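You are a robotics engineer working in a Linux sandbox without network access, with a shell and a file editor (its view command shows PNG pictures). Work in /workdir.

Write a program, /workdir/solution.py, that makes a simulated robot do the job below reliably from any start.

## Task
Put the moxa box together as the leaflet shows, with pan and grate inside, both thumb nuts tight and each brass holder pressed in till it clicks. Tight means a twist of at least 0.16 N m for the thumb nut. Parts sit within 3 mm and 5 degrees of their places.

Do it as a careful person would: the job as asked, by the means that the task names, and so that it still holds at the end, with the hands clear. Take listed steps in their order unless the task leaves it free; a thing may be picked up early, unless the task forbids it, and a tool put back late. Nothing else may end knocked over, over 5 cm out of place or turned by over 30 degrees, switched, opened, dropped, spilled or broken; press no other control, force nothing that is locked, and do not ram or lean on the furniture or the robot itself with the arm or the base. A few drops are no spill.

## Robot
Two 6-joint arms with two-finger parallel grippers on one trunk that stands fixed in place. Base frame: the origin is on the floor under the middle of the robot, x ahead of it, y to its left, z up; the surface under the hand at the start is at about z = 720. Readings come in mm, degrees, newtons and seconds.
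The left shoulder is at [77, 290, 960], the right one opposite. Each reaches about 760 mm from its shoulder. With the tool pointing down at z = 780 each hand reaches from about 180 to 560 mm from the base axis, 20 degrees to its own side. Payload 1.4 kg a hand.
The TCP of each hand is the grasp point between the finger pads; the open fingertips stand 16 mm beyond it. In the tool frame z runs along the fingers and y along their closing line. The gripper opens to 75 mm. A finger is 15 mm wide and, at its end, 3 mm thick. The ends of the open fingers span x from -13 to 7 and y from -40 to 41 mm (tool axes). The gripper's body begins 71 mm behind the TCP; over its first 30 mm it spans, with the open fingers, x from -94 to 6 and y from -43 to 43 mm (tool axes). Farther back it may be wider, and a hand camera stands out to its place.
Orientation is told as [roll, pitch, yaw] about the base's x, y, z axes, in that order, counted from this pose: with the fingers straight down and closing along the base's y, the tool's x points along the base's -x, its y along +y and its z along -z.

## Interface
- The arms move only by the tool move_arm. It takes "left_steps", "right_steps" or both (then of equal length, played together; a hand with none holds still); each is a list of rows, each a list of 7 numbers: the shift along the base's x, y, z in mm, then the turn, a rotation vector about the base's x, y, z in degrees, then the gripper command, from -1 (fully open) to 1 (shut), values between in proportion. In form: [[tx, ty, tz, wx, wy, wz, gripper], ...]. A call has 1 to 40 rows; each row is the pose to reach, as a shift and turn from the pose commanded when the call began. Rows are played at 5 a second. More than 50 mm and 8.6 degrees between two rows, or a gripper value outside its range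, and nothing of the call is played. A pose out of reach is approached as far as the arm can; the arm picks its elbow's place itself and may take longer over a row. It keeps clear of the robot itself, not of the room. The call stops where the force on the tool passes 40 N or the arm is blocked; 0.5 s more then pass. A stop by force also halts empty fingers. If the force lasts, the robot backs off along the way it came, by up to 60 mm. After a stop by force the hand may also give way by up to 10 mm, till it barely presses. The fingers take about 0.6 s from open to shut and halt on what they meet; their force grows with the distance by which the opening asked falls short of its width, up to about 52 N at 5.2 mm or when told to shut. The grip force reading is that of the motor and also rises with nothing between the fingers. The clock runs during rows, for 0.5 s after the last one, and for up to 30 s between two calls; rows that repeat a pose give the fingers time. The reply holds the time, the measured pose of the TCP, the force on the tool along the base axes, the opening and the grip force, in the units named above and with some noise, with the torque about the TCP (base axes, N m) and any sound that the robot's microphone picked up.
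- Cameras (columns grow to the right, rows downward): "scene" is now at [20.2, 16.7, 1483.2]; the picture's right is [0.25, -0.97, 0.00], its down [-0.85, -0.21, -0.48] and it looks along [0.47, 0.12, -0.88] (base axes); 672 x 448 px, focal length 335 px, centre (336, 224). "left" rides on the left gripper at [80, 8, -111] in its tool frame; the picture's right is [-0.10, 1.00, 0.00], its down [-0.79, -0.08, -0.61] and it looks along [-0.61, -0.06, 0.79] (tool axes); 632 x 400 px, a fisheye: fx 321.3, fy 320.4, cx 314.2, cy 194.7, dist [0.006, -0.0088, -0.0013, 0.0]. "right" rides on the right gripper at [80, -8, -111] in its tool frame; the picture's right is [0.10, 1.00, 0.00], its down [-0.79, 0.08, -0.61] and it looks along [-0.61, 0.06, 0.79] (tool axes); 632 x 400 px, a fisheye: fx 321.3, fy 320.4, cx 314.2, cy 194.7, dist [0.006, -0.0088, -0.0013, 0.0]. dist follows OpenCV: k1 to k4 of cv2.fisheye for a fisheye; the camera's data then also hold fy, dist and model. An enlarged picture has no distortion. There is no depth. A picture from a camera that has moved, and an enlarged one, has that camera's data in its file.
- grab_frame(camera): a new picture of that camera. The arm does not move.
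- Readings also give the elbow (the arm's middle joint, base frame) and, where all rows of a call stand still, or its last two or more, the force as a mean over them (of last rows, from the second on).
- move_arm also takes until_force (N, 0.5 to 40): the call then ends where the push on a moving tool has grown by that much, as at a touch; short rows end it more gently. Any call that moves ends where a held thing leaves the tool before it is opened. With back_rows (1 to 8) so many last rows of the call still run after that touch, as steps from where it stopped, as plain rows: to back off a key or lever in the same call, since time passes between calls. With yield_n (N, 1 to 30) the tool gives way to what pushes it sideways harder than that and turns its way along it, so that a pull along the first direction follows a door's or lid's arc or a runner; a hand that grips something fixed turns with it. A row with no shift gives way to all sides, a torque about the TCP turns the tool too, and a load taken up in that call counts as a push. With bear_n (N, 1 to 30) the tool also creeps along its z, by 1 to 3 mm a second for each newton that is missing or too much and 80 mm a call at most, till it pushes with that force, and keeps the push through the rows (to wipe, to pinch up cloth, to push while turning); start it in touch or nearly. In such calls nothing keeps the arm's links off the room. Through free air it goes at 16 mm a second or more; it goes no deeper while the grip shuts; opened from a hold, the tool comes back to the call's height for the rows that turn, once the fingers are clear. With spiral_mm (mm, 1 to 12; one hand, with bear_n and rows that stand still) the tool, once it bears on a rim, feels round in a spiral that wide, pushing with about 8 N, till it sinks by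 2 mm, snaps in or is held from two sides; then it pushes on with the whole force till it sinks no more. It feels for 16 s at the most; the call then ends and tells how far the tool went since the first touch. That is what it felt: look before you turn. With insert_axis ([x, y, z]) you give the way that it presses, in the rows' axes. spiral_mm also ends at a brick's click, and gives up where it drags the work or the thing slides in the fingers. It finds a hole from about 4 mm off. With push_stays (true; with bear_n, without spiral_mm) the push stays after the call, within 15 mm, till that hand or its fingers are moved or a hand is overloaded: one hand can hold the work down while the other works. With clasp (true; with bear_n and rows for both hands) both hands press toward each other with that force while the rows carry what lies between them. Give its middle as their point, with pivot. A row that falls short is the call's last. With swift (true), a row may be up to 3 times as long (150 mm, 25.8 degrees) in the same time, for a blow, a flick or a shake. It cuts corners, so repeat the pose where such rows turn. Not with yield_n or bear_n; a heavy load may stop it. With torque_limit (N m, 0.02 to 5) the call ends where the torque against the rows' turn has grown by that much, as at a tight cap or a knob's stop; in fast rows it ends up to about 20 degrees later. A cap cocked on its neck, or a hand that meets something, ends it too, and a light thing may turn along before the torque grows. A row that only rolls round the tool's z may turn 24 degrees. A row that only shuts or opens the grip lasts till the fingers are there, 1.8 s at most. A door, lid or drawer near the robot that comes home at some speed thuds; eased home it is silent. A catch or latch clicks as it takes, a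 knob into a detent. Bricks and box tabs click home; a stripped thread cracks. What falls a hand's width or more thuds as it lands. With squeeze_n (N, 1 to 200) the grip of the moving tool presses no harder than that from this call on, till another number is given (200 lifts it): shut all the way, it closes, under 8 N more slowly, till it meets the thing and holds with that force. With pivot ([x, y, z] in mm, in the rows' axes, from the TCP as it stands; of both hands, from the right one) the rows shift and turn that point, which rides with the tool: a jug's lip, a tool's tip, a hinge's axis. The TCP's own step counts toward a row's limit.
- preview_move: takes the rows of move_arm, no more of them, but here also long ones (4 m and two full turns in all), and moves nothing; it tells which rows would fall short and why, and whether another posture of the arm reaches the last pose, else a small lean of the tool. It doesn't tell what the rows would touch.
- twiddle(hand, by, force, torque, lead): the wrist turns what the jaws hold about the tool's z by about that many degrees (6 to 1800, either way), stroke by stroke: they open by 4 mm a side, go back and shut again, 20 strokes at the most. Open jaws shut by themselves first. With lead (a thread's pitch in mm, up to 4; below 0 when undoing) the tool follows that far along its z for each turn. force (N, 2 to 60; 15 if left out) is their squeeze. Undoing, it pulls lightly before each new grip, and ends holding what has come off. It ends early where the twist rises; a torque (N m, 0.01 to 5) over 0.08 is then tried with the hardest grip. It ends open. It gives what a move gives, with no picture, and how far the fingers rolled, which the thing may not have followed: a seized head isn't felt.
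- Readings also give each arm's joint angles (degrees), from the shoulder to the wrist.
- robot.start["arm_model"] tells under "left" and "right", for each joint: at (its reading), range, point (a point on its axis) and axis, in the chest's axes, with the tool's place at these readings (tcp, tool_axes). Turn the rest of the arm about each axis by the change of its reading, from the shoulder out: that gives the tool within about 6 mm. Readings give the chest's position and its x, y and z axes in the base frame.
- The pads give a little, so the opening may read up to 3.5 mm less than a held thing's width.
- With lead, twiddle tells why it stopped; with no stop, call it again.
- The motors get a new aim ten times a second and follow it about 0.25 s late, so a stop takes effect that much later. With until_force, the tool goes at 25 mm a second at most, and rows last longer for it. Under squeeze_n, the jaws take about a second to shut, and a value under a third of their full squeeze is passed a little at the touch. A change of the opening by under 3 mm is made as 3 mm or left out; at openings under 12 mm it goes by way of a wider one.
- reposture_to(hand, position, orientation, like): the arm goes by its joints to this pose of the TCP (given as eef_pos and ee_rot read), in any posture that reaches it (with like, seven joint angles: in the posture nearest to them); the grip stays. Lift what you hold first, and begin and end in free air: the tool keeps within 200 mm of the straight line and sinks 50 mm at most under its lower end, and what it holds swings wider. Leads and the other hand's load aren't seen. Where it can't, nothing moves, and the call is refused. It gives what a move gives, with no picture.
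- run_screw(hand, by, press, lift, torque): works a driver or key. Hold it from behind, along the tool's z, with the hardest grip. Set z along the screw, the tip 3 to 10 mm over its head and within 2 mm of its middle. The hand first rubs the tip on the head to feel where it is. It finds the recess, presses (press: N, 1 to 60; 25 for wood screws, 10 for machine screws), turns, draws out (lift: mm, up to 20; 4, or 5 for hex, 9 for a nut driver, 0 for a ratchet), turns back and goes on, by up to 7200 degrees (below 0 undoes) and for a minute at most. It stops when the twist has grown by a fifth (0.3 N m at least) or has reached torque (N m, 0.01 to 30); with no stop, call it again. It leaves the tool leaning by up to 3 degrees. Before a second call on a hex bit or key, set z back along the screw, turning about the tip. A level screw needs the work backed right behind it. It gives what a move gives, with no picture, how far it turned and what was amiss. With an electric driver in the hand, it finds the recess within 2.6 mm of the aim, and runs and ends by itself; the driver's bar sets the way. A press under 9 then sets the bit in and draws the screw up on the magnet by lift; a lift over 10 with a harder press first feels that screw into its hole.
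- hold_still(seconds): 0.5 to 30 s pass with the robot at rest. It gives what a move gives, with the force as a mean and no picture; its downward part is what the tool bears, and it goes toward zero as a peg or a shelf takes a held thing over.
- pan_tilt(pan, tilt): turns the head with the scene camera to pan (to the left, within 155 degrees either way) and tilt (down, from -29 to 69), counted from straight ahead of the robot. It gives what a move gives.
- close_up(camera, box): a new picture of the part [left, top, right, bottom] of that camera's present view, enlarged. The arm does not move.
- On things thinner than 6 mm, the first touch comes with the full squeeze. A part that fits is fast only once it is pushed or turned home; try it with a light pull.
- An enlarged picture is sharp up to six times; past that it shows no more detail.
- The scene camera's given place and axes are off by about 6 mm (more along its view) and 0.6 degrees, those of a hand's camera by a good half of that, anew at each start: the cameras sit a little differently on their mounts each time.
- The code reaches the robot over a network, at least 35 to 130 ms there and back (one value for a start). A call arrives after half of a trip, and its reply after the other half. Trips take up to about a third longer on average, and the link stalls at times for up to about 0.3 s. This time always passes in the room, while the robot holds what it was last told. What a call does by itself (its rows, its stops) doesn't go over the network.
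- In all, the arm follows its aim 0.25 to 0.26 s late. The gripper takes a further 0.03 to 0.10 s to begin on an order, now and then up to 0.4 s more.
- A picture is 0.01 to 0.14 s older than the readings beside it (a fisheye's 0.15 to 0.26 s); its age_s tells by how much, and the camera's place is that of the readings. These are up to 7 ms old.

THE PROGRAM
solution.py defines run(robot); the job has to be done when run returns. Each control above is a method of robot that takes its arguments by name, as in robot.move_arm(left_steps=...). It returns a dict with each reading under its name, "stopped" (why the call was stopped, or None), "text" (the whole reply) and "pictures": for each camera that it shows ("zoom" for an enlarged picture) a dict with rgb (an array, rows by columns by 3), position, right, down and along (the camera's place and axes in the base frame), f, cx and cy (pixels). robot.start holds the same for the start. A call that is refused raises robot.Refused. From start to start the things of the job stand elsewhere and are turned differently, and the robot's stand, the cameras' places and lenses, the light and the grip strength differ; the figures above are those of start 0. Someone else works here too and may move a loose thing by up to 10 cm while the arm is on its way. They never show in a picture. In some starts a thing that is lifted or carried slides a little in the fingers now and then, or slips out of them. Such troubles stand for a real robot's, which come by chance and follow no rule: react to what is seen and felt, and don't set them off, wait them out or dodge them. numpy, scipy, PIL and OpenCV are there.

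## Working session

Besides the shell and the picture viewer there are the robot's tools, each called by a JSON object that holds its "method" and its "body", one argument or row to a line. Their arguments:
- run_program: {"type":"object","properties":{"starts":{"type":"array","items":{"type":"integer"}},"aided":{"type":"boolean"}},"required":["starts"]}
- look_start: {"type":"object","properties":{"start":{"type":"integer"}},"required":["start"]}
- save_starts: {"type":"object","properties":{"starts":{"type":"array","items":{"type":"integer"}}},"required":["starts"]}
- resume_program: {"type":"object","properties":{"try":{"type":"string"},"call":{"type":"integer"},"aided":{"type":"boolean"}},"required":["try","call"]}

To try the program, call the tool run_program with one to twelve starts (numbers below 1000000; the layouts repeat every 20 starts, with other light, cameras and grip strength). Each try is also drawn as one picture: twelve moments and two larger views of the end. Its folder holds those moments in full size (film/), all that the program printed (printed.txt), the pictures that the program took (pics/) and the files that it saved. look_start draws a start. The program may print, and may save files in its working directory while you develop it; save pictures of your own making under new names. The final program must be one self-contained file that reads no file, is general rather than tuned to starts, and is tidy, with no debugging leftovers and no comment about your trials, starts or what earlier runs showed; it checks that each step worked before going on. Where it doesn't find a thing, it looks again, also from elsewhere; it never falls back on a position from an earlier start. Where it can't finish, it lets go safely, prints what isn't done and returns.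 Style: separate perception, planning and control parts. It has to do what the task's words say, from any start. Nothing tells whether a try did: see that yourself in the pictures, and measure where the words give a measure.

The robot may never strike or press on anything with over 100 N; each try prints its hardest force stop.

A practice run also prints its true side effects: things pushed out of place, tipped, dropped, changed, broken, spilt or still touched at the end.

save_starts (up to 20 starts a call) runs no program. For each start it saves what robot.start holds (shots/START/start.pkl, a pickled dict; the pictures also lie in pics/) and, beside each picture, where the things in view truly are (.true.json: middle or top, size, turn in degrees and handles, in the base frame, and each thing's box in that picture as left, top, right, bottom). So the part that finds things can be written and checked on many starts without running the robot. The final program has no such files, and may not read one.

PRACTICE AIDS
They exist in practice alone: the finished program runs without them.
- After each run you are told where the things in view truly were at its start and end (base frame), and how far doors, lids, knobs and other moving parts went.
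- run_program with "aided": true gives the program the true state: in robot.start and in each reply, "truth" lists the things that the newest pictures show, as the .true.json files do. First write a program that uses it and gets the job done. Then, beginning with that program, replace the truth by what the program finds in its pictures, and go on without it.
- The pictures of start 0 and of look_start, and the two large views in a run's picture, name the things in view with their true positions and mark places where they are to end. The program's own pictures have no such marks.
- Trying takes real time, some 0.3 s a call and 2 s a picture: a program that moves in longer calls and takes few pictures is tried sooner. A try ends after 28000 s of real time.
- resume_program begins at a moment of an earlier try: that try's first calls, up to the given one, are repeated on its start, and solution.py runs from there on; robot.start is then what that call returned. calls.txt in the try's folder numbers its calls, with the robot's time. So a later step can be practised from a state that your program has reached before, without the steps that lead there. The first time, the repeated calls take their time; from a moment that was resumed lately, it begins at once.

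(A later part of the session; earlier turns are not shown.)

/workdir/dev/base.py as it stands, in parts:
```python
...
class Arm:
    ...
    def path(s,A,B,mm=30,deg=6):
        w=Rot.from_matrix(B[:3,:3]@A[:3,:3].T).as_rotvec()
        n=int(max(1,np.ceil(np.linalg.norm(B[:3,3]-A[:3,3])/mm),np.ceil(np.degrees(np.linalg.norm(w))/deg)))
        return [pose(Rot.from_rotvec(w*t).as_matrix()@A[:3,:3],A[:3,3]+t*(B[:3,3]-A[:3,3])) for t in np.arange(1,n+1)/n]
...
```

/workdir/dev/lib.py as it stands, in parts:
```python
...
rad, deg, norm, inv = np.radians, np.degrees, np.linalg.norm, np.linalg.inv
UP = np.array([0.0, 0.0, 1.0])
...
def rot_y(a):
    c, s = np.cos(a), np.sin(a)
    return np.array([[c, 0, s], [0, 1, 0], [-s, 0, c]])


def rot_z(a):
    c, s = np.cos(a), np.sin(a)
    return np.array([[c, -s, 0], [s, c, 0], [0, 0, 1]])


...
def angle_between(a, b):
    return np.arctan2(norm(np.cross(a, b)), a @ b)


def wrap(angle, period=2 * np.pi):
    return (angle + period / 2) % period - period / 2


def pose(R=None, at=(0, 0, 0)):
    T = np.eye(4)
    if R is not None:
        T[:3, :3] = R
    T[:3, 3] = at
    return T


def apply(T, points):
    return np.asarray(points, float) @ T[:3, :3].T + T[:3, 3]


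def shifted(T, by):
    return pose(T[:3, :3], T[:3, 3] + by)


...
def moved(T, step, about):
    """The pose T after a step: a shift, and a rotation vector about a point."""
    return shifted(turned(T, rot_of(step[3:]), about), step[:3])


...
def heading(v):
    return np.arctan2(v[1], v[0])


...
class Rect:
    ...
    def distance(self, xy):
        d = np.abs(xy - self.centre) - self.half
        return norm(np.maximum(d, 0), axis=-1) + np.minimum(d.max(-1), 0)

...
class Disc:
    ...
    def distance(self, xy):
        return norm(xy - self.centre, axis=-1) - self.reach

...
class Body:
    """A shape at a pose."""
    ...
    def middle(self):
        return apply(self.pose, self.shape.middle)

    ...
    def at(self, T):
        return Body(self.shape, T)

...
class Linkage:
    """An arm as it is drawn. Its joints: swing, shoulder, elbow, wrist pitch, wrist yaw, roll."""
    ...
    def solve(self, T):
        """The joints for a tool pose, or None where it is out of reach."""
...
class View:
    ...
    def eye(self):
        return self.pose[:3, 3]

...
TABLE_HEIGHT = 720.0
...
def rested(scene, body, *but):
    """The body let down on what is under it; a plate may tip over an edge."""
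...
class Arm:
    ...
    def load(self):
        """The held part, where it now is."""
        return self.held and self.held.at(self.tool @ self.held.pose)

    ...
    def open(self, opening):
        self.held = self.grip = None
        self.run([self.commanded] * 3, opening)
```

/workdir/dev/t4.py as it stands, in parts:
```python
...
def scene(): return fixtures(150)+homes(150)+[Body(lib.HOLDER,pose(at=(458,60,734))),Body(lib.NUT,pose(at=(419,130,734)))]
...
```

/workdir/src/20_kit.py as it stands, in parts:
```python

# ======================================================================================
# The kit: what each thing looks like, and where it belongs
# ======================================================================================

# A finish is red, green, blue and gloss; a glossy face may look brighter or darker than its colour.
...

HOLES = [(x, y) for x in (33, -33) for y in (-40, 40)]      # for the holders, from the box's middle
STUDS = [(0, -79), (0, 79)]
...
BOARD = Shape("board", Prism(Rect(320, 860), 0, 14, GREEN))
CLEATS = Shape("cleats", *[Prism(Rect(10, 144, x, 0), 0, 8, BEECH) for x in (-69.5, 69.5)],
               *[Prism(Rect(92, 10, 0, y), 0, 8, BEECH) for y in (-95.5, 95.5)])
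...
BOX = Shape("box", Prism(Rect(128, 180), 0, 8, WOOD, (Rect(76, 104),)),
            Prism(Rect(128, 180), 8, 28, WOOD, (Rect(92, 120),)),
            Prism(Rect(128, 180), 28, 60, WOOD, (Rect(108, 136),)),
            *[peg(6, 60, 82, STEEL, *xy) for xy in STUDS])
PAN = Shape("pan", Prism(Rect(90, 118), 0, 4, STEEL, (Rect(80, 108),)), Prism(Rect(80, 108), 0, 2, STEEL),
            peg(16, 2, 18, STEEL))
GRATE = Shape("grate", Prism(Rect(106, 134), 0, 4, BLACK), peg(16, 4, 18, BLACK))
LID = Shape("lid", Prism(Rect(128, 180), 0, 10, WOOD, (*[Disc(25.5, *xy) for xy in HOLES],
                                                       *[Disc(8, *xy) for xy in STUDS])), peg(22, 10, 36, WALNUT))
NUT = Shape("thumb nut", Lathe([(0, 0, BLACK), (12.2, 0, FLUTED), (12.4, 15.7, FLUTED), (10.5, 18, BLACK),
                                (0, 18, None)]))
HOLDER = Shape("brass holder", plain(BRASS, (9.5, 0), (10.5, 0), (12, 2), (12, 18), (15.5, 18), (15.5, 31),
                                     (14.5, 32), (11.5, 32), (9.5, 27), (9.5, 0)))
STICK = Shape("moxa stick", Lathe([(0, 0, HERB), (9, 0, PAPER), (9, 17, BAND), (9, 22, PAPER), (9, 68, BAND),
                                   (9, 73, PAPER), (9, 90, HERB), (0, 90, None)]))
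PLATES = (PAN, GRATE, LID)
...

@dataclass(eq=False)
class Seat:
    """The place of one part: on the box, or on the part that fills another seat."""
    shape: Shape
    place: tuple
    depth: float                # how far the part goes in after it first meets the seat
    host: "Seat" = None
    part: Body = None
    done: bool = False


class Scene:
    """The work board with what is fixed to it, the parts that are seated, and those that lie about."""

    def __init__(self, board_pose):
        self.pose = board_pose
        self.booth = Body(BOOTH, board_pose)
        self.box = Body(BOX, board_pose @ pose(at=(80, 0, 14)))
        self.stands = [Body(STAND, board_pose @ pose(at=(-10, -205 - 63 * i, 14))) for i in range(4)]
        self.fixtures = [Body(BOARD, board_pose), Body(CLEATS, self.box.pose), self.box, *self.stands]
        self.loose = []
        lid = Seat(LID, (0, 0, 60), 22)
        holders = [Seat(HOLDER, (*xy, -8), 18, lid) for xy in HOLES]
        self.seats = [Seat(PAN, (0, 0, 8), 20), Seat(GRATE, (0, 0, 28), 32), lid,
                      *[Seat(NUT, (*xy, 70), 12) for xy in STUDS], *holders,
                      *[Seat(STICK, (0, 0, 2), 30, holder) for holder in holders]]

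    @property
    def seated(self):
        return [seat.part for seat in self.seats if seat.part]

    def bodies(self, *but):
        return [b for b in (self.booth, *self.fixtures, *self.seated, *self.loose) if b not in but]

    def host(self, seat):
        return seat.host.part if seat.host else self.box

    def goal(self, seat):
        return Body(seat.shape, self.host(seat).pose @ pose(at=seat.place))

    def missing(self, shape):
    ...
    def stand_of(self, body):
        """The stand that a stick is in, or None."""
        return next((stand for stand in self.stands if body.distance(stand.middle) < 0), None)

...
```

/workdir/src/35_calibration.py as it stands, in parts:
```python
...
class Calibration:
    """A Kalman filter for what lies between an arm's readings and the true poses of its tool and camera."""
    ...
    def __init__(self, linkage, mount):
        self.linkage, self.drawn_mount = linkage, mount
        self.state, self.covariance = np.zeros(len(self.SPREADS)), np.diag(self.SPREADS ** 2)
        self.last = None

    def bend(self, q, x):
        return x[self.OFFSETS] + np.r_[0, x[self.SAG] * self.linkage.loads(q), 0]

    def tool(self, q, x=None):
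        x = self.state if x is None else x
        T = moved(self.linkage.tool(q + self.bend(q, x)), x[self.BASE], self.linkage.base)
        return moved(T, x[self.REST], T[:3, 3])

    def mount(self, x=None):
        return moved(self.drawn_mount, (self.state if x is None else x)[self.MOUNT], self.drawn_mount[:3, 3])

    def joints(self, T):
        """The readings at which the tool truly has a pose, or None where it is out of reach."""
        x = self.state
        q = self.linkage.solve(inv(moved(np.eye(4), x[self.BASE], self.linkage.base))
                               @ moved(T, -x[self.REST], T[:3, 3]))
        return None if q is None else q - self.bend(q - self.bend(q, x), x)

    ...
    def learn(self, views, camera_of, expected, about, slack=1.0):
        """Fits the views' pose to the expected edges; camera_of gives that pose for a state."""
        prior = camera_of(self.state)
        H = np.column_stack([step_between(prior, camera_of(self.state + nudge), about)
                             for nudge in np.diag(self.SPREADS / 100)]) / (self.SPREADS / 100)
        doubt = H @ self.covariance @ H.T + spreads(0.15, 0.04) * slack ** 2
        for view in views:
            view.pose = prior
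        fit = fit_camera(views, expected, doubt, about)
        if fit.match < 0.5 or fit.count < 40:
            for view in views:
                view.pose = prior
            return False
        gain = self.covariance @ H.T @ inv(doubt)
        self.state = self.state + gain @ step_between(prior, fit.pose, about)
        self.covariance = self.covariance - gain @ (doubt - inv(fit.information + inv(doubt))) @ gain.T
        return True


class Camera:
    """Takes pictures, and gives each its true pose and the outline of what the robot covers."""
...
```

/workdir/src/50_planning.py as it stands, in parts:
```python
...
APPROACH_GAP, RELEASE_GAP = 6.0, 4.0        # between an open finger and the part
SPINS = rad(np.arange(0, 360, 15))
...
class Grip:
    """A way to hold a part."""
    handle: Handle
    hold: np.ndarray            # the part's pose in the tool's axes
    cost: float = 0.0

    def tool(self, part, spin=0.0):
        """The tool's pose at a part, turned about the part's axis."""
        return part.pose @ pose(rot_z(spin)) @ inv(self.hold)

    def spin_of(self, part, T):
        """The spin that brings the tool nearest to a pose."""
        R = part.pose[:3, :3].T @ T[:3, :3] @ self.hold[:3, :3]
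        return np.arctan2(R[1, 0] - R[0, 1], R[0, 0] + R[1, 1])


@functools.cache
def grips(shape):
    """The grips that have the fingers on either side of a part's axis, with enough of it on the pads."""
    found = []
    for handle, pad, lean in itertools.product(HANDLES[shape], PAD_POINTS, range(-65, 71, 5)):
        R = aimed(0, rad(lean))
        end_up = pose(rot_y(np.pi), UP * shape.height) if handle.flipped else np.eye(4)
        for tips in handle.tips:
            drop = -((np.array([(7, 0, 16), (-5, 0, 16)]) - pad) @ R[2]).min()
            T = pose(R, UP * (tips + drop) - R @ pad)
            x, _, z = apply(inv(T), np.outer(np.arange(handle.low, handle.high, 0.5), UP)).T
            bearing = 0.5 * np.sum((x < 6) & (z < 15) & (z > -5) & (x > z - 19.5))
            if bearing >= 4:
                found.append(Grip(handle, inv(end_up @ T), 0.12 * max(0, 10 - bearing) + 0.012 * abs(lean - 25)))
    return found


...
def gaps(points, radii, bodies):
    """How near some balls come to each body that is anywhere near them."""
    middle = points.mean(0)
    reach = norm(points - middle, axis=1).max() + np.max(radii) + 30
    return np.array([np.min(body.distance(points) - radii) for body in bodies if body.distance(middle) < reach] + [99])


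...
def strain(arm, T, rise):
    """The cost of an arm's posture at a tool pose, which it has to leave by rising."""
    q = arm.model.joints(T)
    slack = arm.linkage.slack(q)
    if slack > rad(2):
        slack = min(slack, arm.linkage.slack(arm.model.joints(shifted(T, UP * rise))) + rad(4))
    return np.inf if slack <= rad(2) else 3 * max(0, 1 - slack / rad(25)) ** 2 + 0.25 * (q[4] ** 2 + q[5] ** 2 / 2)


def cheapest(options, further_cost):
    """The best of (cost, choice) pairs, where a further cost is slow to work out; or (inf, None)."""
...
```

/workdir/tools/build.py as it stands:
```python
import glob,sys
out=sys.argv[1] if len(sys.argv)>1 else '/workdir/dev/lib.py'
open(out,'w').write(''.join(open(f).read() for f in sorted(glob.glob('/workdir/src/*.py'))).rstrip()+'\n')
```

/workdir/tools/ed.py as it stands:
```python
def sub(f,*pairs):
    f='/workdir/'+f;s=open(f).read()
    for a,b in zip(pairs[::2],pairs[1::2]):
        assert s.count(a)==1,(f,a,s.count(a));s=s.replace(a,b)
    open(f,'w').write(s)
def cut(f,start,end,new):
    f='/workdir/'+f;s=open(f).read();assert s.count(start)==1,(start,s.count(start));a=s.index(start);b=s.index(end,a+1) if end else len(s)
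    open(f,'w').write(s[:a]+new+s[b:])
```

```bash
cd /workdir; cat > /tmp/e.py <<'EOF'
import sys; sys.path.insert(0,'/workdir/tools')
from ed import *
sub('src/20_kit.py','HOLES = [(x, y) for x in (33, -33) for y in (-40, 40)]      # for the holders, from the box\'s middle',
 'HOLES = [(33, -40), (33, 40), (-33, 40), (-33, -40)]        # for the holders, from the box\'s middle; far ones first')
sub('src/35_calibration.py','''        self.last = None

''','''        self.last, self.unbase = None, np.eye(4)

''','''        x = self.state
        q = self.linkage.solve(inv(moved(np.eye(4), x[self.BASE], self.linkage.base))
                               @ moved(T, -x[self.REST], T[:3, 3]))
        return None if q is None else q - self.bend(q - self.bend(q, x), x)
''','''        x = self.state
        q = self.linkage.solve(self.unbase @ moved(T, -x[self.REST], T[:3, 3]))
        return None if q is None else q - self.bend(q - self.bend(q, x), x)

    def rough_joints(self, T):
        """The same to about a degree, but quicker."""
        q = self.linkage.solve(self.unbase @ T)
        return None if q is None else q - self.state[self.OFFSETS]
''','''        return True


class Camera''','''        self.unbase = inv(moved(np.eye(4), self.state[self.BASE], self.linkage.base))
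        return True


class Camera''')
sub('src/50_planning.py','''    q = arm.model.joints(T)
    slack = arm.linkage.slack(q)''','''    q = arm.model.rough_joints(T)
    slack = arm.linkage.slack(q)''','arm.linkage.slack(arm.model.joints(shifted(T, UP * rise)))','arm.linkage.slack(arm.model.rough_joints(shifted(T, UP * rise)))')
cut('src/50_planning.py','@dataclass(eq=False)\nclass Stop:','''

# ======================================================================================
# Planning: paths''','''@dataclass(eq=False)
class Stop:
    """A pose of the hand at which it takes or leaves a part."""
    tool: np.ndarray
    cost: float
    width: float
    obstacles: list

    @functools.cached_property
    def crowding(self):
        return crowding(self.tool, self.width, self.obstacles)


def stops(arm, grip, part, spins, gap, rise, obstacles):
    """The poses in reach at which the hand has a part in a grip, by the index of their spin."""
    tools = [grip.tool(part, spin) for spin in spins]
    costs = [strain(arm, T, rise) if T[2, 2] < -0.3 else np.inf for T in tools]
    return {k: Stop(T, cost, grip.handle.width + 2 * gap, [part, *obstacles])
            for k, (T, cost) in enumerate(zip(tools, costs)) if cost < np.inf}


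def pick_stops(scene, arm, grip, part):
    levelled_y = part.at(pose(rot_z(heading(part.axis)) @ rot_y(part.tilt), part.pose[:3, 3]))
    return stops(arm, grip, levelled_y if part.shape.round else part, SPINS, APPROACH_GAP, 50, scene.bodies(part))


def seat_stops(scene, arm, grip, seat, spins, *but):
    goal = scene.goal(seat)
    if grip.handle.flipped:
        goal = goal.at(goal.pose @ end_over_end(goal.shape))
    return stops(arm, grip, goal, spins, RELEASE_GAP, seat.hover, scene.bodies(*but))


# ======================================================================================
# Planning: which arm takes a part, how, and where to
# ======================================================================================

SHARED = np.array([400.0, 30, TABLE_HEIGHT])        # both arms reach round here with ease


@dataclass(eq=False)
class Transfer:
    """An arm takes a part to a seat or, with no seat, to where it is easier to take."""
    arm: "Arm"
    part: Body
    grip: Grip
    pick: Stop
    drop: Stop
    seat: Seat = None

    def crowding(self):
        return self.pick.crowding if self.pick.crowding == np.inf else self.pick.crowding + self.drop.crowding


def transfers(scene, arms, part, drops_of, seat=None):
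    """All pairs of a pick and a drop, with their costs; a plate has to keep its heading or turn half round."""
    for arm, grip in itertools.product(arms, grips(part.shape)):
        picks = pick_stops(scene, arm, grip, part)
        for (k, drop), (i, pick) in itertools.product(drops_of(arm, grip) if picks else [], picks.items()):
            if part.shape.round or (i - k) % (len(SPINS) // 2) == 0:
                yield grip.cost + pick.cost + 1.5 * drop.cost, Transfer(arm, part, grip, pick, drop, seat)


def to_seat(scene, arms, part, seat):
    """The best transfer that brings a part to a seat in one go, with its cost."""
    def drops_of(arm, grip):
        usable = part.shape is STICK or not grip.handle.flipped
        return seat_stops(scene, arm, grip, seat, SPINS, part).items() if usable else []

    return cheapest(transfers(scene, arms, part, drops_of, seat), Transfer.crowding)


def free_spots(scene, part):
    """Places on the board with room round the part, as it would stand there; the handiest first."""
    others = scene.bodies(part, scene.booth, scene.board)
    margin = 25 if part.shape in PLATES else 32
    spots = [part.at(scene.pose @ pose(at=(x, y, 14))) for x in (-115, -85, -55) for y in range(-390, 391, 30)]
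    free = [spot for spot in spots if gaps(spot.skin, 0, others).min() > margin
            and scene.board.distance(spot.pose[:3, 3] + spot.shape.skin * [1, 1, 0]).max() < 5]
    return sorted(free, key=lambda spot: norm(spot.middle - SHARED))[:4]


def to_board(scene, arms, part):
    """The best transfer that sets a part down on the board, as near to upright as the hand can turn it."""
    spots, others = free_spots(scene, part), scene.bodies(part)
    tilts = {0: 0, 9: 0.4, 18: 1.2, 81: 4, 95: 4.3, 108: 4.8, 180: 8} | ({27: 1.8} if part.shape is NUT else {})

    def flat_drops(arm, grip):
        return [item for spot in spots for item in stops(arm, grip, spot, SPINS, RELEASE_GAP, 50, others).items()]

    def tilted_drops(arm, grip):
        found = []
        for spot, (tilt, cost), sign in itertools.product(spots, tilts.items(), (-1, 1)):
            lean = heading((rot_y(sign * rad(tilt)) @ grip.hold[2, :3])[[2, 0]] * [-1, 1])
            for turn in rad([-50, -25, 0, 25, 50]) if rad(-36) < lean < rad(46) and sign * tilt != -180 else []:
                R = rot_z(heading(spot.middle - arm.linkage.base) + turn) @ rot_y(sign * rad(tilt))
                laid = rested(scene, part.at(pose(R, spot.middle - R @ part.shape.middle)), part)
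                for stop in stops(arm, grip, laid, [0.0], RELEASE_GAP, 50, others).values():
                    stop.cost += cost + norm(spot.middle - SHARED) / 300
                    found.append((0, stop))
        return found

    return cheapest(transfers(scene, arms, part, tilted_drops if part.shape.round else flat_drops), Transfer.crowding)


def to_stand(scene, arms, stick):
    """The best transfer that brings a stick to the empty stand that is handiest, and handier than its own."""
    for stand in sorted(scene.stands, key=lambda stand: -stand.middle[1]):
        if stand is scene.stand_of(stick):
            break
        if all(scene.stand_of(other) is not stand for other in scene.loose):
            cost, way = to_seat(scene, arms, stick, Seat(STICK, apply(inv(scene.box.pose), stand.pose[:3, 3]), 18))
            if way:
                return cost, way
    return np.inf, None


def next_transfer(scene, arms, seat):
    """What to do next to fill a seat, or None where no part can be taken."""
    def awkwardness(part):
        return round(part.tilt / 1.2) + norm(part.middle - arms[0].linkage.base) / 500

    for part in sorted((part for part in scene.loose if part.shape is seat.shape), key=awkwardness):
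        _, direct = to_seat(scene, arms, part, seat)
        if direct and direct.grip.cost + direct.pick.cost + direct.pick.crowding < 3:
            return direct
        at_ease = part.shape.round and part.tilt < 0.2 and norm((part.middle - SHARED)[:2]) < 100
        _, detour = (0, None) if direct and at_ease else (to_stand if part.shape is STICK else to_board)(scene, arms, part)
        if direct and (not detour or detour.pick.cost + detour.pick.crowding > direct.pick.cost + direct.pick.crowding - 1.5):
            return direct
        if detour:
            return detour
    return None
''')
sub('src/50_planning.py','''        end_up = pose(rot_y(np.pi), UP * shape.height) if handle.flipped else np.eye(4)''','''        end_up = end_over_end(shape) if handle.flipped else np.eye(4)''',
'''@functools.cache
def grips''','''def end_over_end(shape):
    return pose(rot_y(np.pi), UP * shape.height)


@functools.cache
def grips''')
sub('src/20_kit.py','''    host: "Seat" = None
''','''    host: "Seat" = None
''','''    done: bool = False
''','''    done: bool = False

    @property
    def hover(self):
        """How far above its place the part is held for a look at both."""
        return self.depth + (42 if self.shape is PAN else 14)
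''','''        self.box = Body(BOX''','''        self.board = Body(BOARD, board_pose)
        self.box = Body(BOX''','[Body(BOARD, board_pose), Body(CLEATS','[self.board, Body(CLEATS')
EOF
python3 /tmp/e.py; python3 tools/build.py
cat > dev/u14.py <<'EOF'
from fake import *
class PArm:
    def __init__(s,side): s.side=side;s.linkage=Linkage(side);s.model=Calibration(s.linkage,np.eye(4));s.held=None
SH={'pan':PAN,'grate':GRATE,'lid':LID,'nut':NUT,'holder':HOLDER,'stick':STICK}
def truth_scene(n,rng):
    th={}
    for c in ('scene','left','right'):
        for t in json.load(open(f'shots/{n}/pics/000_{c}.true.json'))['things']: th[(t['name'],*t['centre'])]=t
    th=list(th.values());y0=[t for t in th if 'board' in t['name']][0]['centre'][1];sc=Scene(pose(at=(488,y0,720)))
    for t in th:
        s=SH.get(t['name'].split()[-1])
        if not s: continue
        R=rot_z(rad(t['yaw']+90)) if s in PLATES else rot_z(np.pi if s is NUT else rng.uniform(0,6.28))@rot_y(rad(t['tilt']))
        b=Body(s,pose(R,np.array(t['centre'])-R@s.middle));sc.loose.append(b if s is STICK else rested(sc,b))
    return sc
def show(w):
    f=lambda T:f"az{deg(heading(-T[:3,0]+T[:3,2]*T[2,0]*0)):.0f} ln{deg(angle_between(T[:3,2],-UP))*np.sign(-T[2,0]):.0f}"
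    return f"{w.arm.side[0]} {w.part.shape.name[-6:]} {w.part.middle[:2].round()} t{deg(w.part.tilt):.0f} g{w.grip.cost:.1f} pick {f(w.pick.tool)} c{w.pick.cost:.1f}+{w.pick.crowding:.1f} -> {'seat' if w.seat else 'board'} {f(w.drop.tool)} c{w.drop.cost:.1f}+{w.drop.crowding:.1f} bend{deg(w.arm.linkage.solve(w.drop.tool)[2]-Linkage.KINK):.0f}"
if __name__=='__main__':
  arms=[PArm('left'),PArm('right')]
  for n in sys.argv[1:]:
    sc=truth_scene(n,np.random.default_rng(int(n)));print('start',n,sc.pose[1,3],len(sc.loose))
    for seat in sc.seats:
        for k in range(5):
            t=time.time();w=next_transfer(sc,arms,seat)
            if not w: print('  NONE',seat.shape.name);break
            print(f'  {time.time()-t:.1f}s',show(w));sc.loose.remove(w.part)
            if w.seat is seat: break
            b=w.part.at(w.drop.tool@w.grip.hold)
            if not w.seat and b.shape.round:
                R=rot_z(heading(b.axis))@rot_y(0 if b.tilt<.6 else rad(81) if b.tilt<2.2 else np.pi);b=rested(sc,b.at(pose(R,b.middle-R@b.shape.middle)))
            sc.loose.append(b)
        seat.part=sc.goal(seat)
EOF
python3 dev/u14.py 0 > /tmp/a.txt & python3 dev/u14.py 2 > /tmp/b.txt; wait; cat /tmp/a.txt /tmp/b.txt
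```

```text
start 0 150.0 13
  1.3s l pan [388. 340.] t0 g0.2 pick az-0 ln20 c0.0+0.6 -> seat az-0 ln20 c0.0+0.4 bend49
  1.1s l grate [393. 500.] t0 g0.3 pick az-0 ln20 c0.0+0.6 -> seat az-0 ln20 c0.0+0.5 bend48
  1.1s l lid [543. 400.] t0 g0.0 pick az-0 ln25 c0.0+0.3 -> seat az-0 ln25 c0.0+0.5 bend55
  2.1s l mb nut [419. 130.] t0 g0.1 pick az-30 ln25 c0.0+0.7 -> seat az-30 ln25 c0.0+0.9 bend42
  0.8s l mb nut [319. 183.] t87 g1.1 pick az-0 ln32 c0.1+0.7 -> seat az105 ln-55 c0.6+1.0 bend60
  4.0s l holder [458.  60.] t0 g0.3 pick az-30 ln30 c0.0+0.2 -> seat az-15 ln30 c0.0+1.0 bend46
  1.8s l holder [591. -44.] t0 g0.3 pick az-30 ln50 c0.0+0.2 -> seat az-30 ln50 c0.0+1.0 bend85
  1.8s l holder [299. -14.] t81 g0.3 pick az-142 ln-31 c0.2+0.2 -> seat az-15 ln50 c0.0+1.0 bend107
  3.1s r holder [ 358. -338.] t180 g0.7 pick az67 ln-30 c0.1+0.4 -> board az44 ln42 c4.9+0.5 bend105
  9.4s r holder [403.  30.] t81 g1.0 pick az44 ln44 c0.0+0.4 -> board az44 ln44 c4.1+0.5 bend108
  9.6s r holder [403.  30.] t81 g1.0 pick az44 ln44 c0.0+0.4 -> board az44 ln44 c4.1+0.5 bend108
  9.7s r holder [403.  30.] t81 g1.0 pick az44 ln44 c0.0+0.4 -> board az44 ln44 c4.1+0.5 bend108
  9.6s r holder [403.  30.] t81 g1.0 pick az44 ln44 c0.0+0.4 -> board az44 ln44 c4.1+0.5 bend108
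  1.9s l  stick [478. -55.] t0 g0.1 pick az-45 ln35 c0.0+0.3 -> seat az-15 ln35 c0.0+0.5 bend52
  1.3s l  stick [ 478. -118.] t0 g0.1 pick az-45 ln35 c0.0+0.3 -> seat az-15 ln35 c0.0+0.5 bend61
  1.2s l  stick [ 478. -181.] t0 g0.2 pick az-45 ln45 c0.0+0.3 -> seat az-15 ln45 c0.0+0.5 bend98
  1.1s r  stick [ 478. -244.] t0 g0.2 pick az15 ln45 c0.0+0.3 -> seat az45 ln45 c0.0+0.5 bend47
start 2 200.0 13
  1.4s l pan [388. 390.] t0 g0.2 pick az-0 ln20 c0.0+0.6 -> seat az-0 ln20 c0.0+0.4 bend56
  1.3s l grate [393. 550.] t0 g0.3 pick az15 ln15 c0.0+0.6 -> seat az15 ln15 c0.0+0.5 bend41
  1.1s l lid [543. 450.] t0 g0.0 pick az-0 ln25 c0.0+0.3 -> seat az-0 ln25 c0.0+0.5 bend61
  2.2s l mb nut [365. 227.] t0 g0.1 pick az-15 ln25 c0.0+0.7 -> seat az-15 ln25 c0.0+0.9 bend52
  1.6s l mb nut [314. 210.] t40 g0.5 pick az-0 ln25 c0.0+0.3 -> seat az-105 ln-15 c0.4+0.9 bend41
  3.3s l holder [308. 128.] t0 g0.2 pick az-30 ln25 c0.0+0.2 -> seat az-15 ln25 c0.0+1.0 bend41
  3.4s l holder [333.  46.] t0 g0.2 pick az-45 ln25 c0.0+0.2 -> seat az-0 ln25 c0.0+1.0 bend49
  5.9s l holder [473.  39.] t0 g0.3 pick az-30 ln50 c0.0+0.2 -> seat az-0 ln50 c0.0+1.0 bend109
  3.2s l holder [ 301. -229.] t0 g0.3 pick az-60 ln30 c0.0+0.2 -> seat az-15 ln30 c0.0+1.0 bend79
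  1.6s l  stick [478.  -5.] t0 g0.1 pick az-30 ln30 c0.0+0.3 -> seat az-15 ln30 c0.0+0.5 bend48
  1.3s l  stick [478. -68.] t0 g0.0 pick az-45 ln25 c0.0+0.3 -> seat az-0 ln25 c0.0+0.5 bend43
  1.2s l  stick [ 478. -131.] t0 g0.1 pick az-45 ln35 c0.0+0.3 -> seat az-0 ln35 c0.0+0.5 bend87
  1.2s l  stick [ 478. -194.] t0 g0.2 pick az-45 ln45 c0.0+0.3 -> seat az-15 ln45 c0.0+0.5 bend96
```

```bash
cd /workdir; cat > /tmp/e.py <<'EOF'
import sys; sys.path.insert(0,'/workdir/tools')
from ed import *
cut('src/50_planning.py','def to_seat(','def to_stand','''def to_seat(scene, arms, part, seat):
    """The best transfer that brings a part to a seat in one go, with its cost."""
    def drops_of(arm, grip):
        usable = 10 <= grip.lean <= (40 if part.shape is NUT else 65) and (part.shape is STICK or not grip.handle.flipped)
        return seat_stops(scene, arm, grip, seat, SPINS, part).items() if usable else []

    return cheapest(transfers(scene, arms, part, drops_of, seat), Transfer.crowding)


def free_spots(scene, part):
    """The part as it would stand on free places of the board: where both arms reach, and near each."""
    others = scene.bodies(part, scene.booth, scene.board)
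    spots = [part.at(scene.pose @ pose(at=(x, y, 14))) for x in (-120, -90, -60) for y in range(-390, 391, 30)]
    free = [spot for spot in spots if scene.board.distance(spot.skin * [1, 1, 0] + UP * spot.pose[2, 3]).max() < 5
            and gaps(spot.skin, 0, others).min() > (20 if part.shape in PLATES else 35)]
    anchors = SHARED + [(0, 0, 0), (0, 70, 0), (-100, -270, 0), (-100, 230, 0)] if free else []
    return list(dict.fromkeys(min(free, key=lambda spot: norm(spot.middle - anchor)) for anchor in anchors))


def righting_cost(scene, arms, part):
    """How hard it is to take a lying part so that it can then be stood up."""
    steep = [grip for grip in grips(part.shape) if grip.lean in (-45, 55) and not grip.handle.flipped]
    return min((stop.cost + stop.crowding + (grip.lean < 0) for arm, grip in itertools.product(arms, steep[:2])
                for stop in stops(arm, grip, part, [0.0, np.pi], APPROACH_GAP, 50, scene.bodies()).values()), default=6)


def to_board(scene, arms, part):
    """The best transfer that sets a part down on the board, as near to upright as the hand can turn it."""
    spots, others = free_spots(scene, part), scene.bodies(part)
    tilts = {0: 0, 9: 0.3, 18: 0.9, 81: 3, 95: 3.2, 108: 3.5, 180: 7} | ({27: 1.3} if part.shape is NUT else {})

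    @functools.cache
    def laid(spot, azimuth, tilt):
        R = rot_z(rad(azimuth)) @ rot_y(rad(tilt))
        return rested(scene, part.at(pose(R, spot.middle - R @ part.shape.middle)), part)

    @functools.cache
    def what_follows(spot, azimuth, tilt):
        if 45 < abs(tilt) < 135:
            return min(righting_cost(scene, arms, laid(spot, azimuth, np.sign(tilt) * 85)), 6)
        return norm(spot.middle - SHARED) / 150

    def tilted_drops(arm, grip):
        for tilt in [sign * tilt for tilt in tilts for sign in (1, -1)[:1 + (0 < tilt < 180)]]:
            lean = wrap(grip.lean - tilt + 180 * grip.handle.flipped, 360)
            for spot, azimuth in itertools.product(spots, range(0, 360, 30)) if -36 < lean < 46 else []:
                spin = np.pi * grip.handle.flipped * 0
                for stop in stops(arm, grip, laid(spot, azimuth, tilt), [spin], RELEASE_GAP, 50, others).values():
                    stop.cost += tilts[abs(tilt)] + what_follows(spot, azimuth, tilt)
                    yield 0, stop

    def flat_drops(arm, grip):
        return [item for spot in spots for item in stops(arm, grip, spot, SPINS, RELEASE_GAP, 50, others).items()]

    return cheapest(transfers(scene, arms, part, tilted_drops if part.shape.round else flat_drops), Transfer.crowding)


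'''.replace("                spin = np.pi * grip.handle.flipped * 0\n","").replace("[spin]","[0.0]"))
sub('src/50_planning.py','''    cost: float = 0.0
''','''    lean: float                 # between the fingers and the part's axis, in degrees
    cost: float
''','''found.append(Grip(handle, inv(end_up @ T), 0.12 * max(0, 10 - bearing) + 0.012 * abs(lean - 25)))''',
'''found.append(Grip(handle, inv(end_up @ T), lean, 0.12 * max(0, 10 - bearing) + 0.012 * abs(lean - 25)))''',
'''itertools.product(arms, steep[:2])''','''itertools.product(arms, steep)''')
EOF
python3 /tmp/e.py; python3 tools/build.py
python3 dev/u14.py 0 4 > /tmp/a.txt & python3 dev/u14.py 18 17 > /tmp/b.txt; wait; cat /tmp/a.txt /tmp/b.txt
```

```text
start 0 150.0 13
  1.2s l pan [388. 340.] t0 g0.2 pick az-0 ln20 c0.0+0.6 -> seat az-0 ln20 c0.0+0.4 bend49
  1.2s l grate [393. 500.] t0 g0.3 pick az-0 ln20 c0.0+0.6 -> seat az-0 ln20 c0.0+0.5 bend48
  1.0s l lid [543. 400.] t0 g0.0 pick az-0 ln25 c0.0+0.3 -> seat az-0 ln25 c0.0+0.5 bend55
  1.0s l mb nut [419. 130.] t0 g0.1 pick az-30 ln25 c0.0+0.7 -> seat az-30 ln25 c0.0+0.9 bend42
  6.4s r mb nut [319. 183.] t87 g0.8 pick az-0 ln57 c0.4+0.9 -> board az150 ln-30 c0.5+0.8 bend65
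  1.3s l mb nut [398.  30.] t0 g0.1 pick az-45 ln25 c0.0+0.7 -> seat az-15 ln25 c0.0+0.9 bend64
  3.5s l holder [458.  60.] t0 g0.3 pick az-30 ln30 c0.0+0.2 -> seat az-15 ln30 c0.0+1.0 bend46
  1.6s l holder [591. -44.] t0 g0.3 pick az-30 ln50 c0.0+0.2 -> seat az-30 ln50 c0.0+1.0 bend85
  1.5s l holder [299. -14.] t81 g0.3 pick az-142 ln-31 c0.2+0.2 -> seat az-15 ln50 c0.0+1.0 bend107
  6.3s r holder [ 358. -338.] t180 g0.3 pick az-53 ln50 c0.3+0.4 -> board az-90 ln-35 c3.9+0.5 bend105
  1.3s r holder [ 368. -240.] t81 g0.3 pick az90 ln-31 c0.2+0.2 -> seat az45 ln50 c0.0+1.0 bend60
  1.5s l  stick [478. -55.] t0 g0.1 pick az-45 ln35 c0.0+0.3 -> seat az-15 ln35 c0.0+0.5 bend52
  1.1s l  stick [ 478. -118.] t0 g0.1 pick az-45 ln35 c0.0+0.3 -> seat az-15 ln35 c0.0+0.5 bend61
  1.1s l  stick [ 478. -181.] t0 g0.2 pick az-45 ln45 c0.0+0.3 -> seat az-15 ln45 c0.0+0.5 bend98
  0.9s r  stick [ 478. -244.] t0 g0.2 pick az15 ln45 c0.0+0.3 -> seat az45 ln45 c0.0+0.5 bend47
start 4 50.0 13
  1.2s l pan [388. 240.] t0 g0.2 pick az-15 ln25 c0.0+0.6 -> seat az-15 ln25 c0.0+0.4 bend41
  0.7s l grate [393. 400.] t0 g0.3 pick az-15 ln25 c0.1+0.6 -> seat az-15 ln25 c0.0+0.5 bend40
  0.8s l lid [543. 300.] t0 g0.1 pick az-15 ln30 c0.0+0.3 -> seat az-15 ln30 c0.0+0.5 bend49
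  1.0s r mb nut [362.  12.] t0 g0.2 pick az45 ln35 c0.0+0.7 -> seat az30 ln35 c0.0+0.9 bend56
  1.0s l mb nut [432.  63.] t0 g0.1 pick az-30 ln25 c0.0+0.7 -> seat az-15 ln25 c0.0+0.9 bend53
  2.2s l holder [ 378. -279.] t0 g0.3 pick az-60 ln50 c0.0+0.2 -> seat az-30 ln50 c0.0+1.0 bend66
  10.6s r holder [ 534. -243.] t0 g0.1 pick az-0 ln20 c0.0+0.3 -> board az30 ln20 c0.2+0.5 bend77
  3.4s l holder [398.  20.] t0 g0.3 pick az-45 ln30 c0.0+0.2 -> seat az-15 ln30 c0.0+1.0 bend42
  1.5s r holder [ 348. -375.] t0 g0.4 pick az-45 ln40 c0.2+0.2 -> seat az45 ln40 c0.0+1.0 bend47
  7.2s l holder [ 261. -279.] t180 g0.5 pick az-45 ln65 c0.1+0.4 -> board az-90 ln-34 c3.6+0.5 bend90
  1.5s l holder [368. 260.] t81 g0.3 pick az90 ln-31 c0.2+0.2 -> seat az-30 ln50 c0.0+1.0 bend86
  1.6s l  stick [ 478. -155.] t0 g0.2 pick az-45 ln45 c0.0+0.3 -> seat az-30 ln45 c0.0+0.5 bend54
  1.0s l  stick [ 478. -218.] t0 g0.3 pick az-45 ln50 c0.0+0.3 -> seat az-15 ln50 c0.0+0.5 bend75
  0.9s r  stick [ 478. -281.] t0 g0.2 pick az-0 ln45 c0.0+0.3 -> seat az45 ln45 c0.0+0.5 bend54
  1.0s r  stick [ 478. -344.] t0 g0.1 pick az-0 ln30 c0.0+0.3 -> seat az30 ln30 c0.0+0.5 bend43
start 18 150.0 13
  1.1s l pan [388. 340.] t0 g0.2 pick az-0 ln20 c0.0+0.6 -> seat az-0 ln20 c0.0+0.4 bend49
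  1.1s l grate [393. 500.] t0 g0.3 pick az-0 ln20 c0.0+0.6 -> seat az-0 ln20 c0.0+0.5 bend48
  1.0s l lid [543. 400.] t0 g0.0 pick az-0 ln25 c0.0+0.3 -> seat az-0 ln25 c0.0+0.5 bend55
  1.0s l mb nut [337. 117.] t0 g0.1 pick az-30 ln25 c0.0+0.7 -> seat az-30 ln25 c0.0+0.9 bend42
  1.1s l mb nut [400. 194.] t0 g0.1 pick az-15 ln25 c0.0+0.7 -> seat az-15 ln25 c0.0+0.9 bend64
  1.9s r holder [ 557. -140.] t0 g0.5 pick az75 ln55 c0.3+0.4 -> seat az45 ln55 c0.0+1.0 bend42
  1.0s l holder [244. -72.] t81 g0.6 pick az-19 ln-25 c0.1+0.4 -> seat az-45 ln60 c0.1+1.0 bend88
  8.0s l holder [ 265. -238.] t180 g0.3 pick az-67 ln50 c0.0+0.4 -> board az-90 ln-35 c3.8+0.5 bend92
  2.1s l holder [368. 270.] t81 g0.3 pick az90 ln-31 c0.2+0.2 -> seat az-15 ln50 c0.0+1.0 bend107
  6.3s r holder [ 349. -337.] t180 g0.7 pick az-47 ln-30 c0.1+0.4 -> board az60 ln42 c3.8+0.5 bend40
  1.6s l holder [368. 270.] t81 g0.3 pick az60 ln-31 c0.1+0.2 -> seat az-15 ln50 c0.0+1.0 bend100
  1.5s l  stick [478. -55.] t0 g0.1 pick az-45 ln35 c0.0+0.3 -> seat az-15 ln35 c0.0+0.5 bend52
  1.1s l  stick [ 478. -118.] t0 g0.1 pick az-45 ln35 c0.0+0.3 -> seat az-15 ln35 c0.0+0.5 bend61
  1.0s l  stick [ 478. -181.] t0 g0.2 pick az-45 ln45 c0.0+0.3 -> seat az-15 ln45 c0.0+0.5 bend98
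  0.9s r  stick [ 478. -244.] t0 g0.2 pick az15 ln45 c0.0+0.3 -> seat az45 ln45 c0.0+0.5 bend47
start 17 50.0 13
  1.2s l pan [388. 240.] t0 g0.2 pick az-15 ln25 c0.0+0.6 -> seat az-15 ln25 c0.0+0.4 bend41
  0.8s l grate [393. 400.] t0 g0.3 pick az-15 ln25 c0.1+0.6 -> seat az-15 ln25 c0.0+0.5 bend40
  0.8s l lid [543. 300.] t0 g0.1 pick az-15 ln30 c0.0+0.3 -> seat az-15 ln30 c0.0+0.5 bend49
  1.0s l mb nut [314. 105.] t0 g0.2 pick az-0 ln35 c0.1+0.7 -> seat az-30 ln35 c0.0+0.9 bend40
  7.1s l mb nut [301.  16.] t87 g0.5 pick az-0 ln72 c0.4+0.5 -> board az-120 ln-15 c0.4+0.9 bend59
  1.0s l mb nut [398.  20.] t0 g0.1 pick az-45 ln25 c0.0+0.7 -> seat az-15 ln25 c0.0+0.9 bend53
  3.7s l holder [427. -67.] t0 g0.3 pick az-45 ln50 c0.0+0.2 -> seat az-30 ln50 c0.0+1.0 bend66
  3.1s l holder [ 391. -175.] t0 g0.3 pick az-60 ln30 c0.0+0.2 -> seat az-15 ln30 c0.0+1.0 bend42
  1.8s r holder [ 336. -358.] t0 g0.4 pick az30 ln40 c0.2+0.2 -> seat az45 ln40 c0.0+1.0 bend47
  1.4s r holder [ 288. -162.] t81 g0.5 pick az77 ln-16 c0.0+0.2 -> seat az30 ln65 c0.0+1.0 bend99
  1.5s l  stick [ 478. -155.] t0 g0.2 pick az-45 ln45 c0.0+0.3 -> seat az-30 ln45 c0.0+0.5 bend54
  1.0s l  stick [ 478. -218.] t0 g0.3 pick az-45 ln50 c0.0+0.3 -> seat az-15 ln50 c0.0+0.5 bend75
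  0.9s r  stick [ 478. -281.] t0 g0.2 pick az-0 ln45 c0.0+0.3 -> seat az45 ln45 c0.0+0.5 bend54
  1.0s r  stick [ 478. -344.] t0 g0.1 pick az-0 ln30 c0.0+0.3 -> seat az30 ln30 c0.0+0.5 bend43
```

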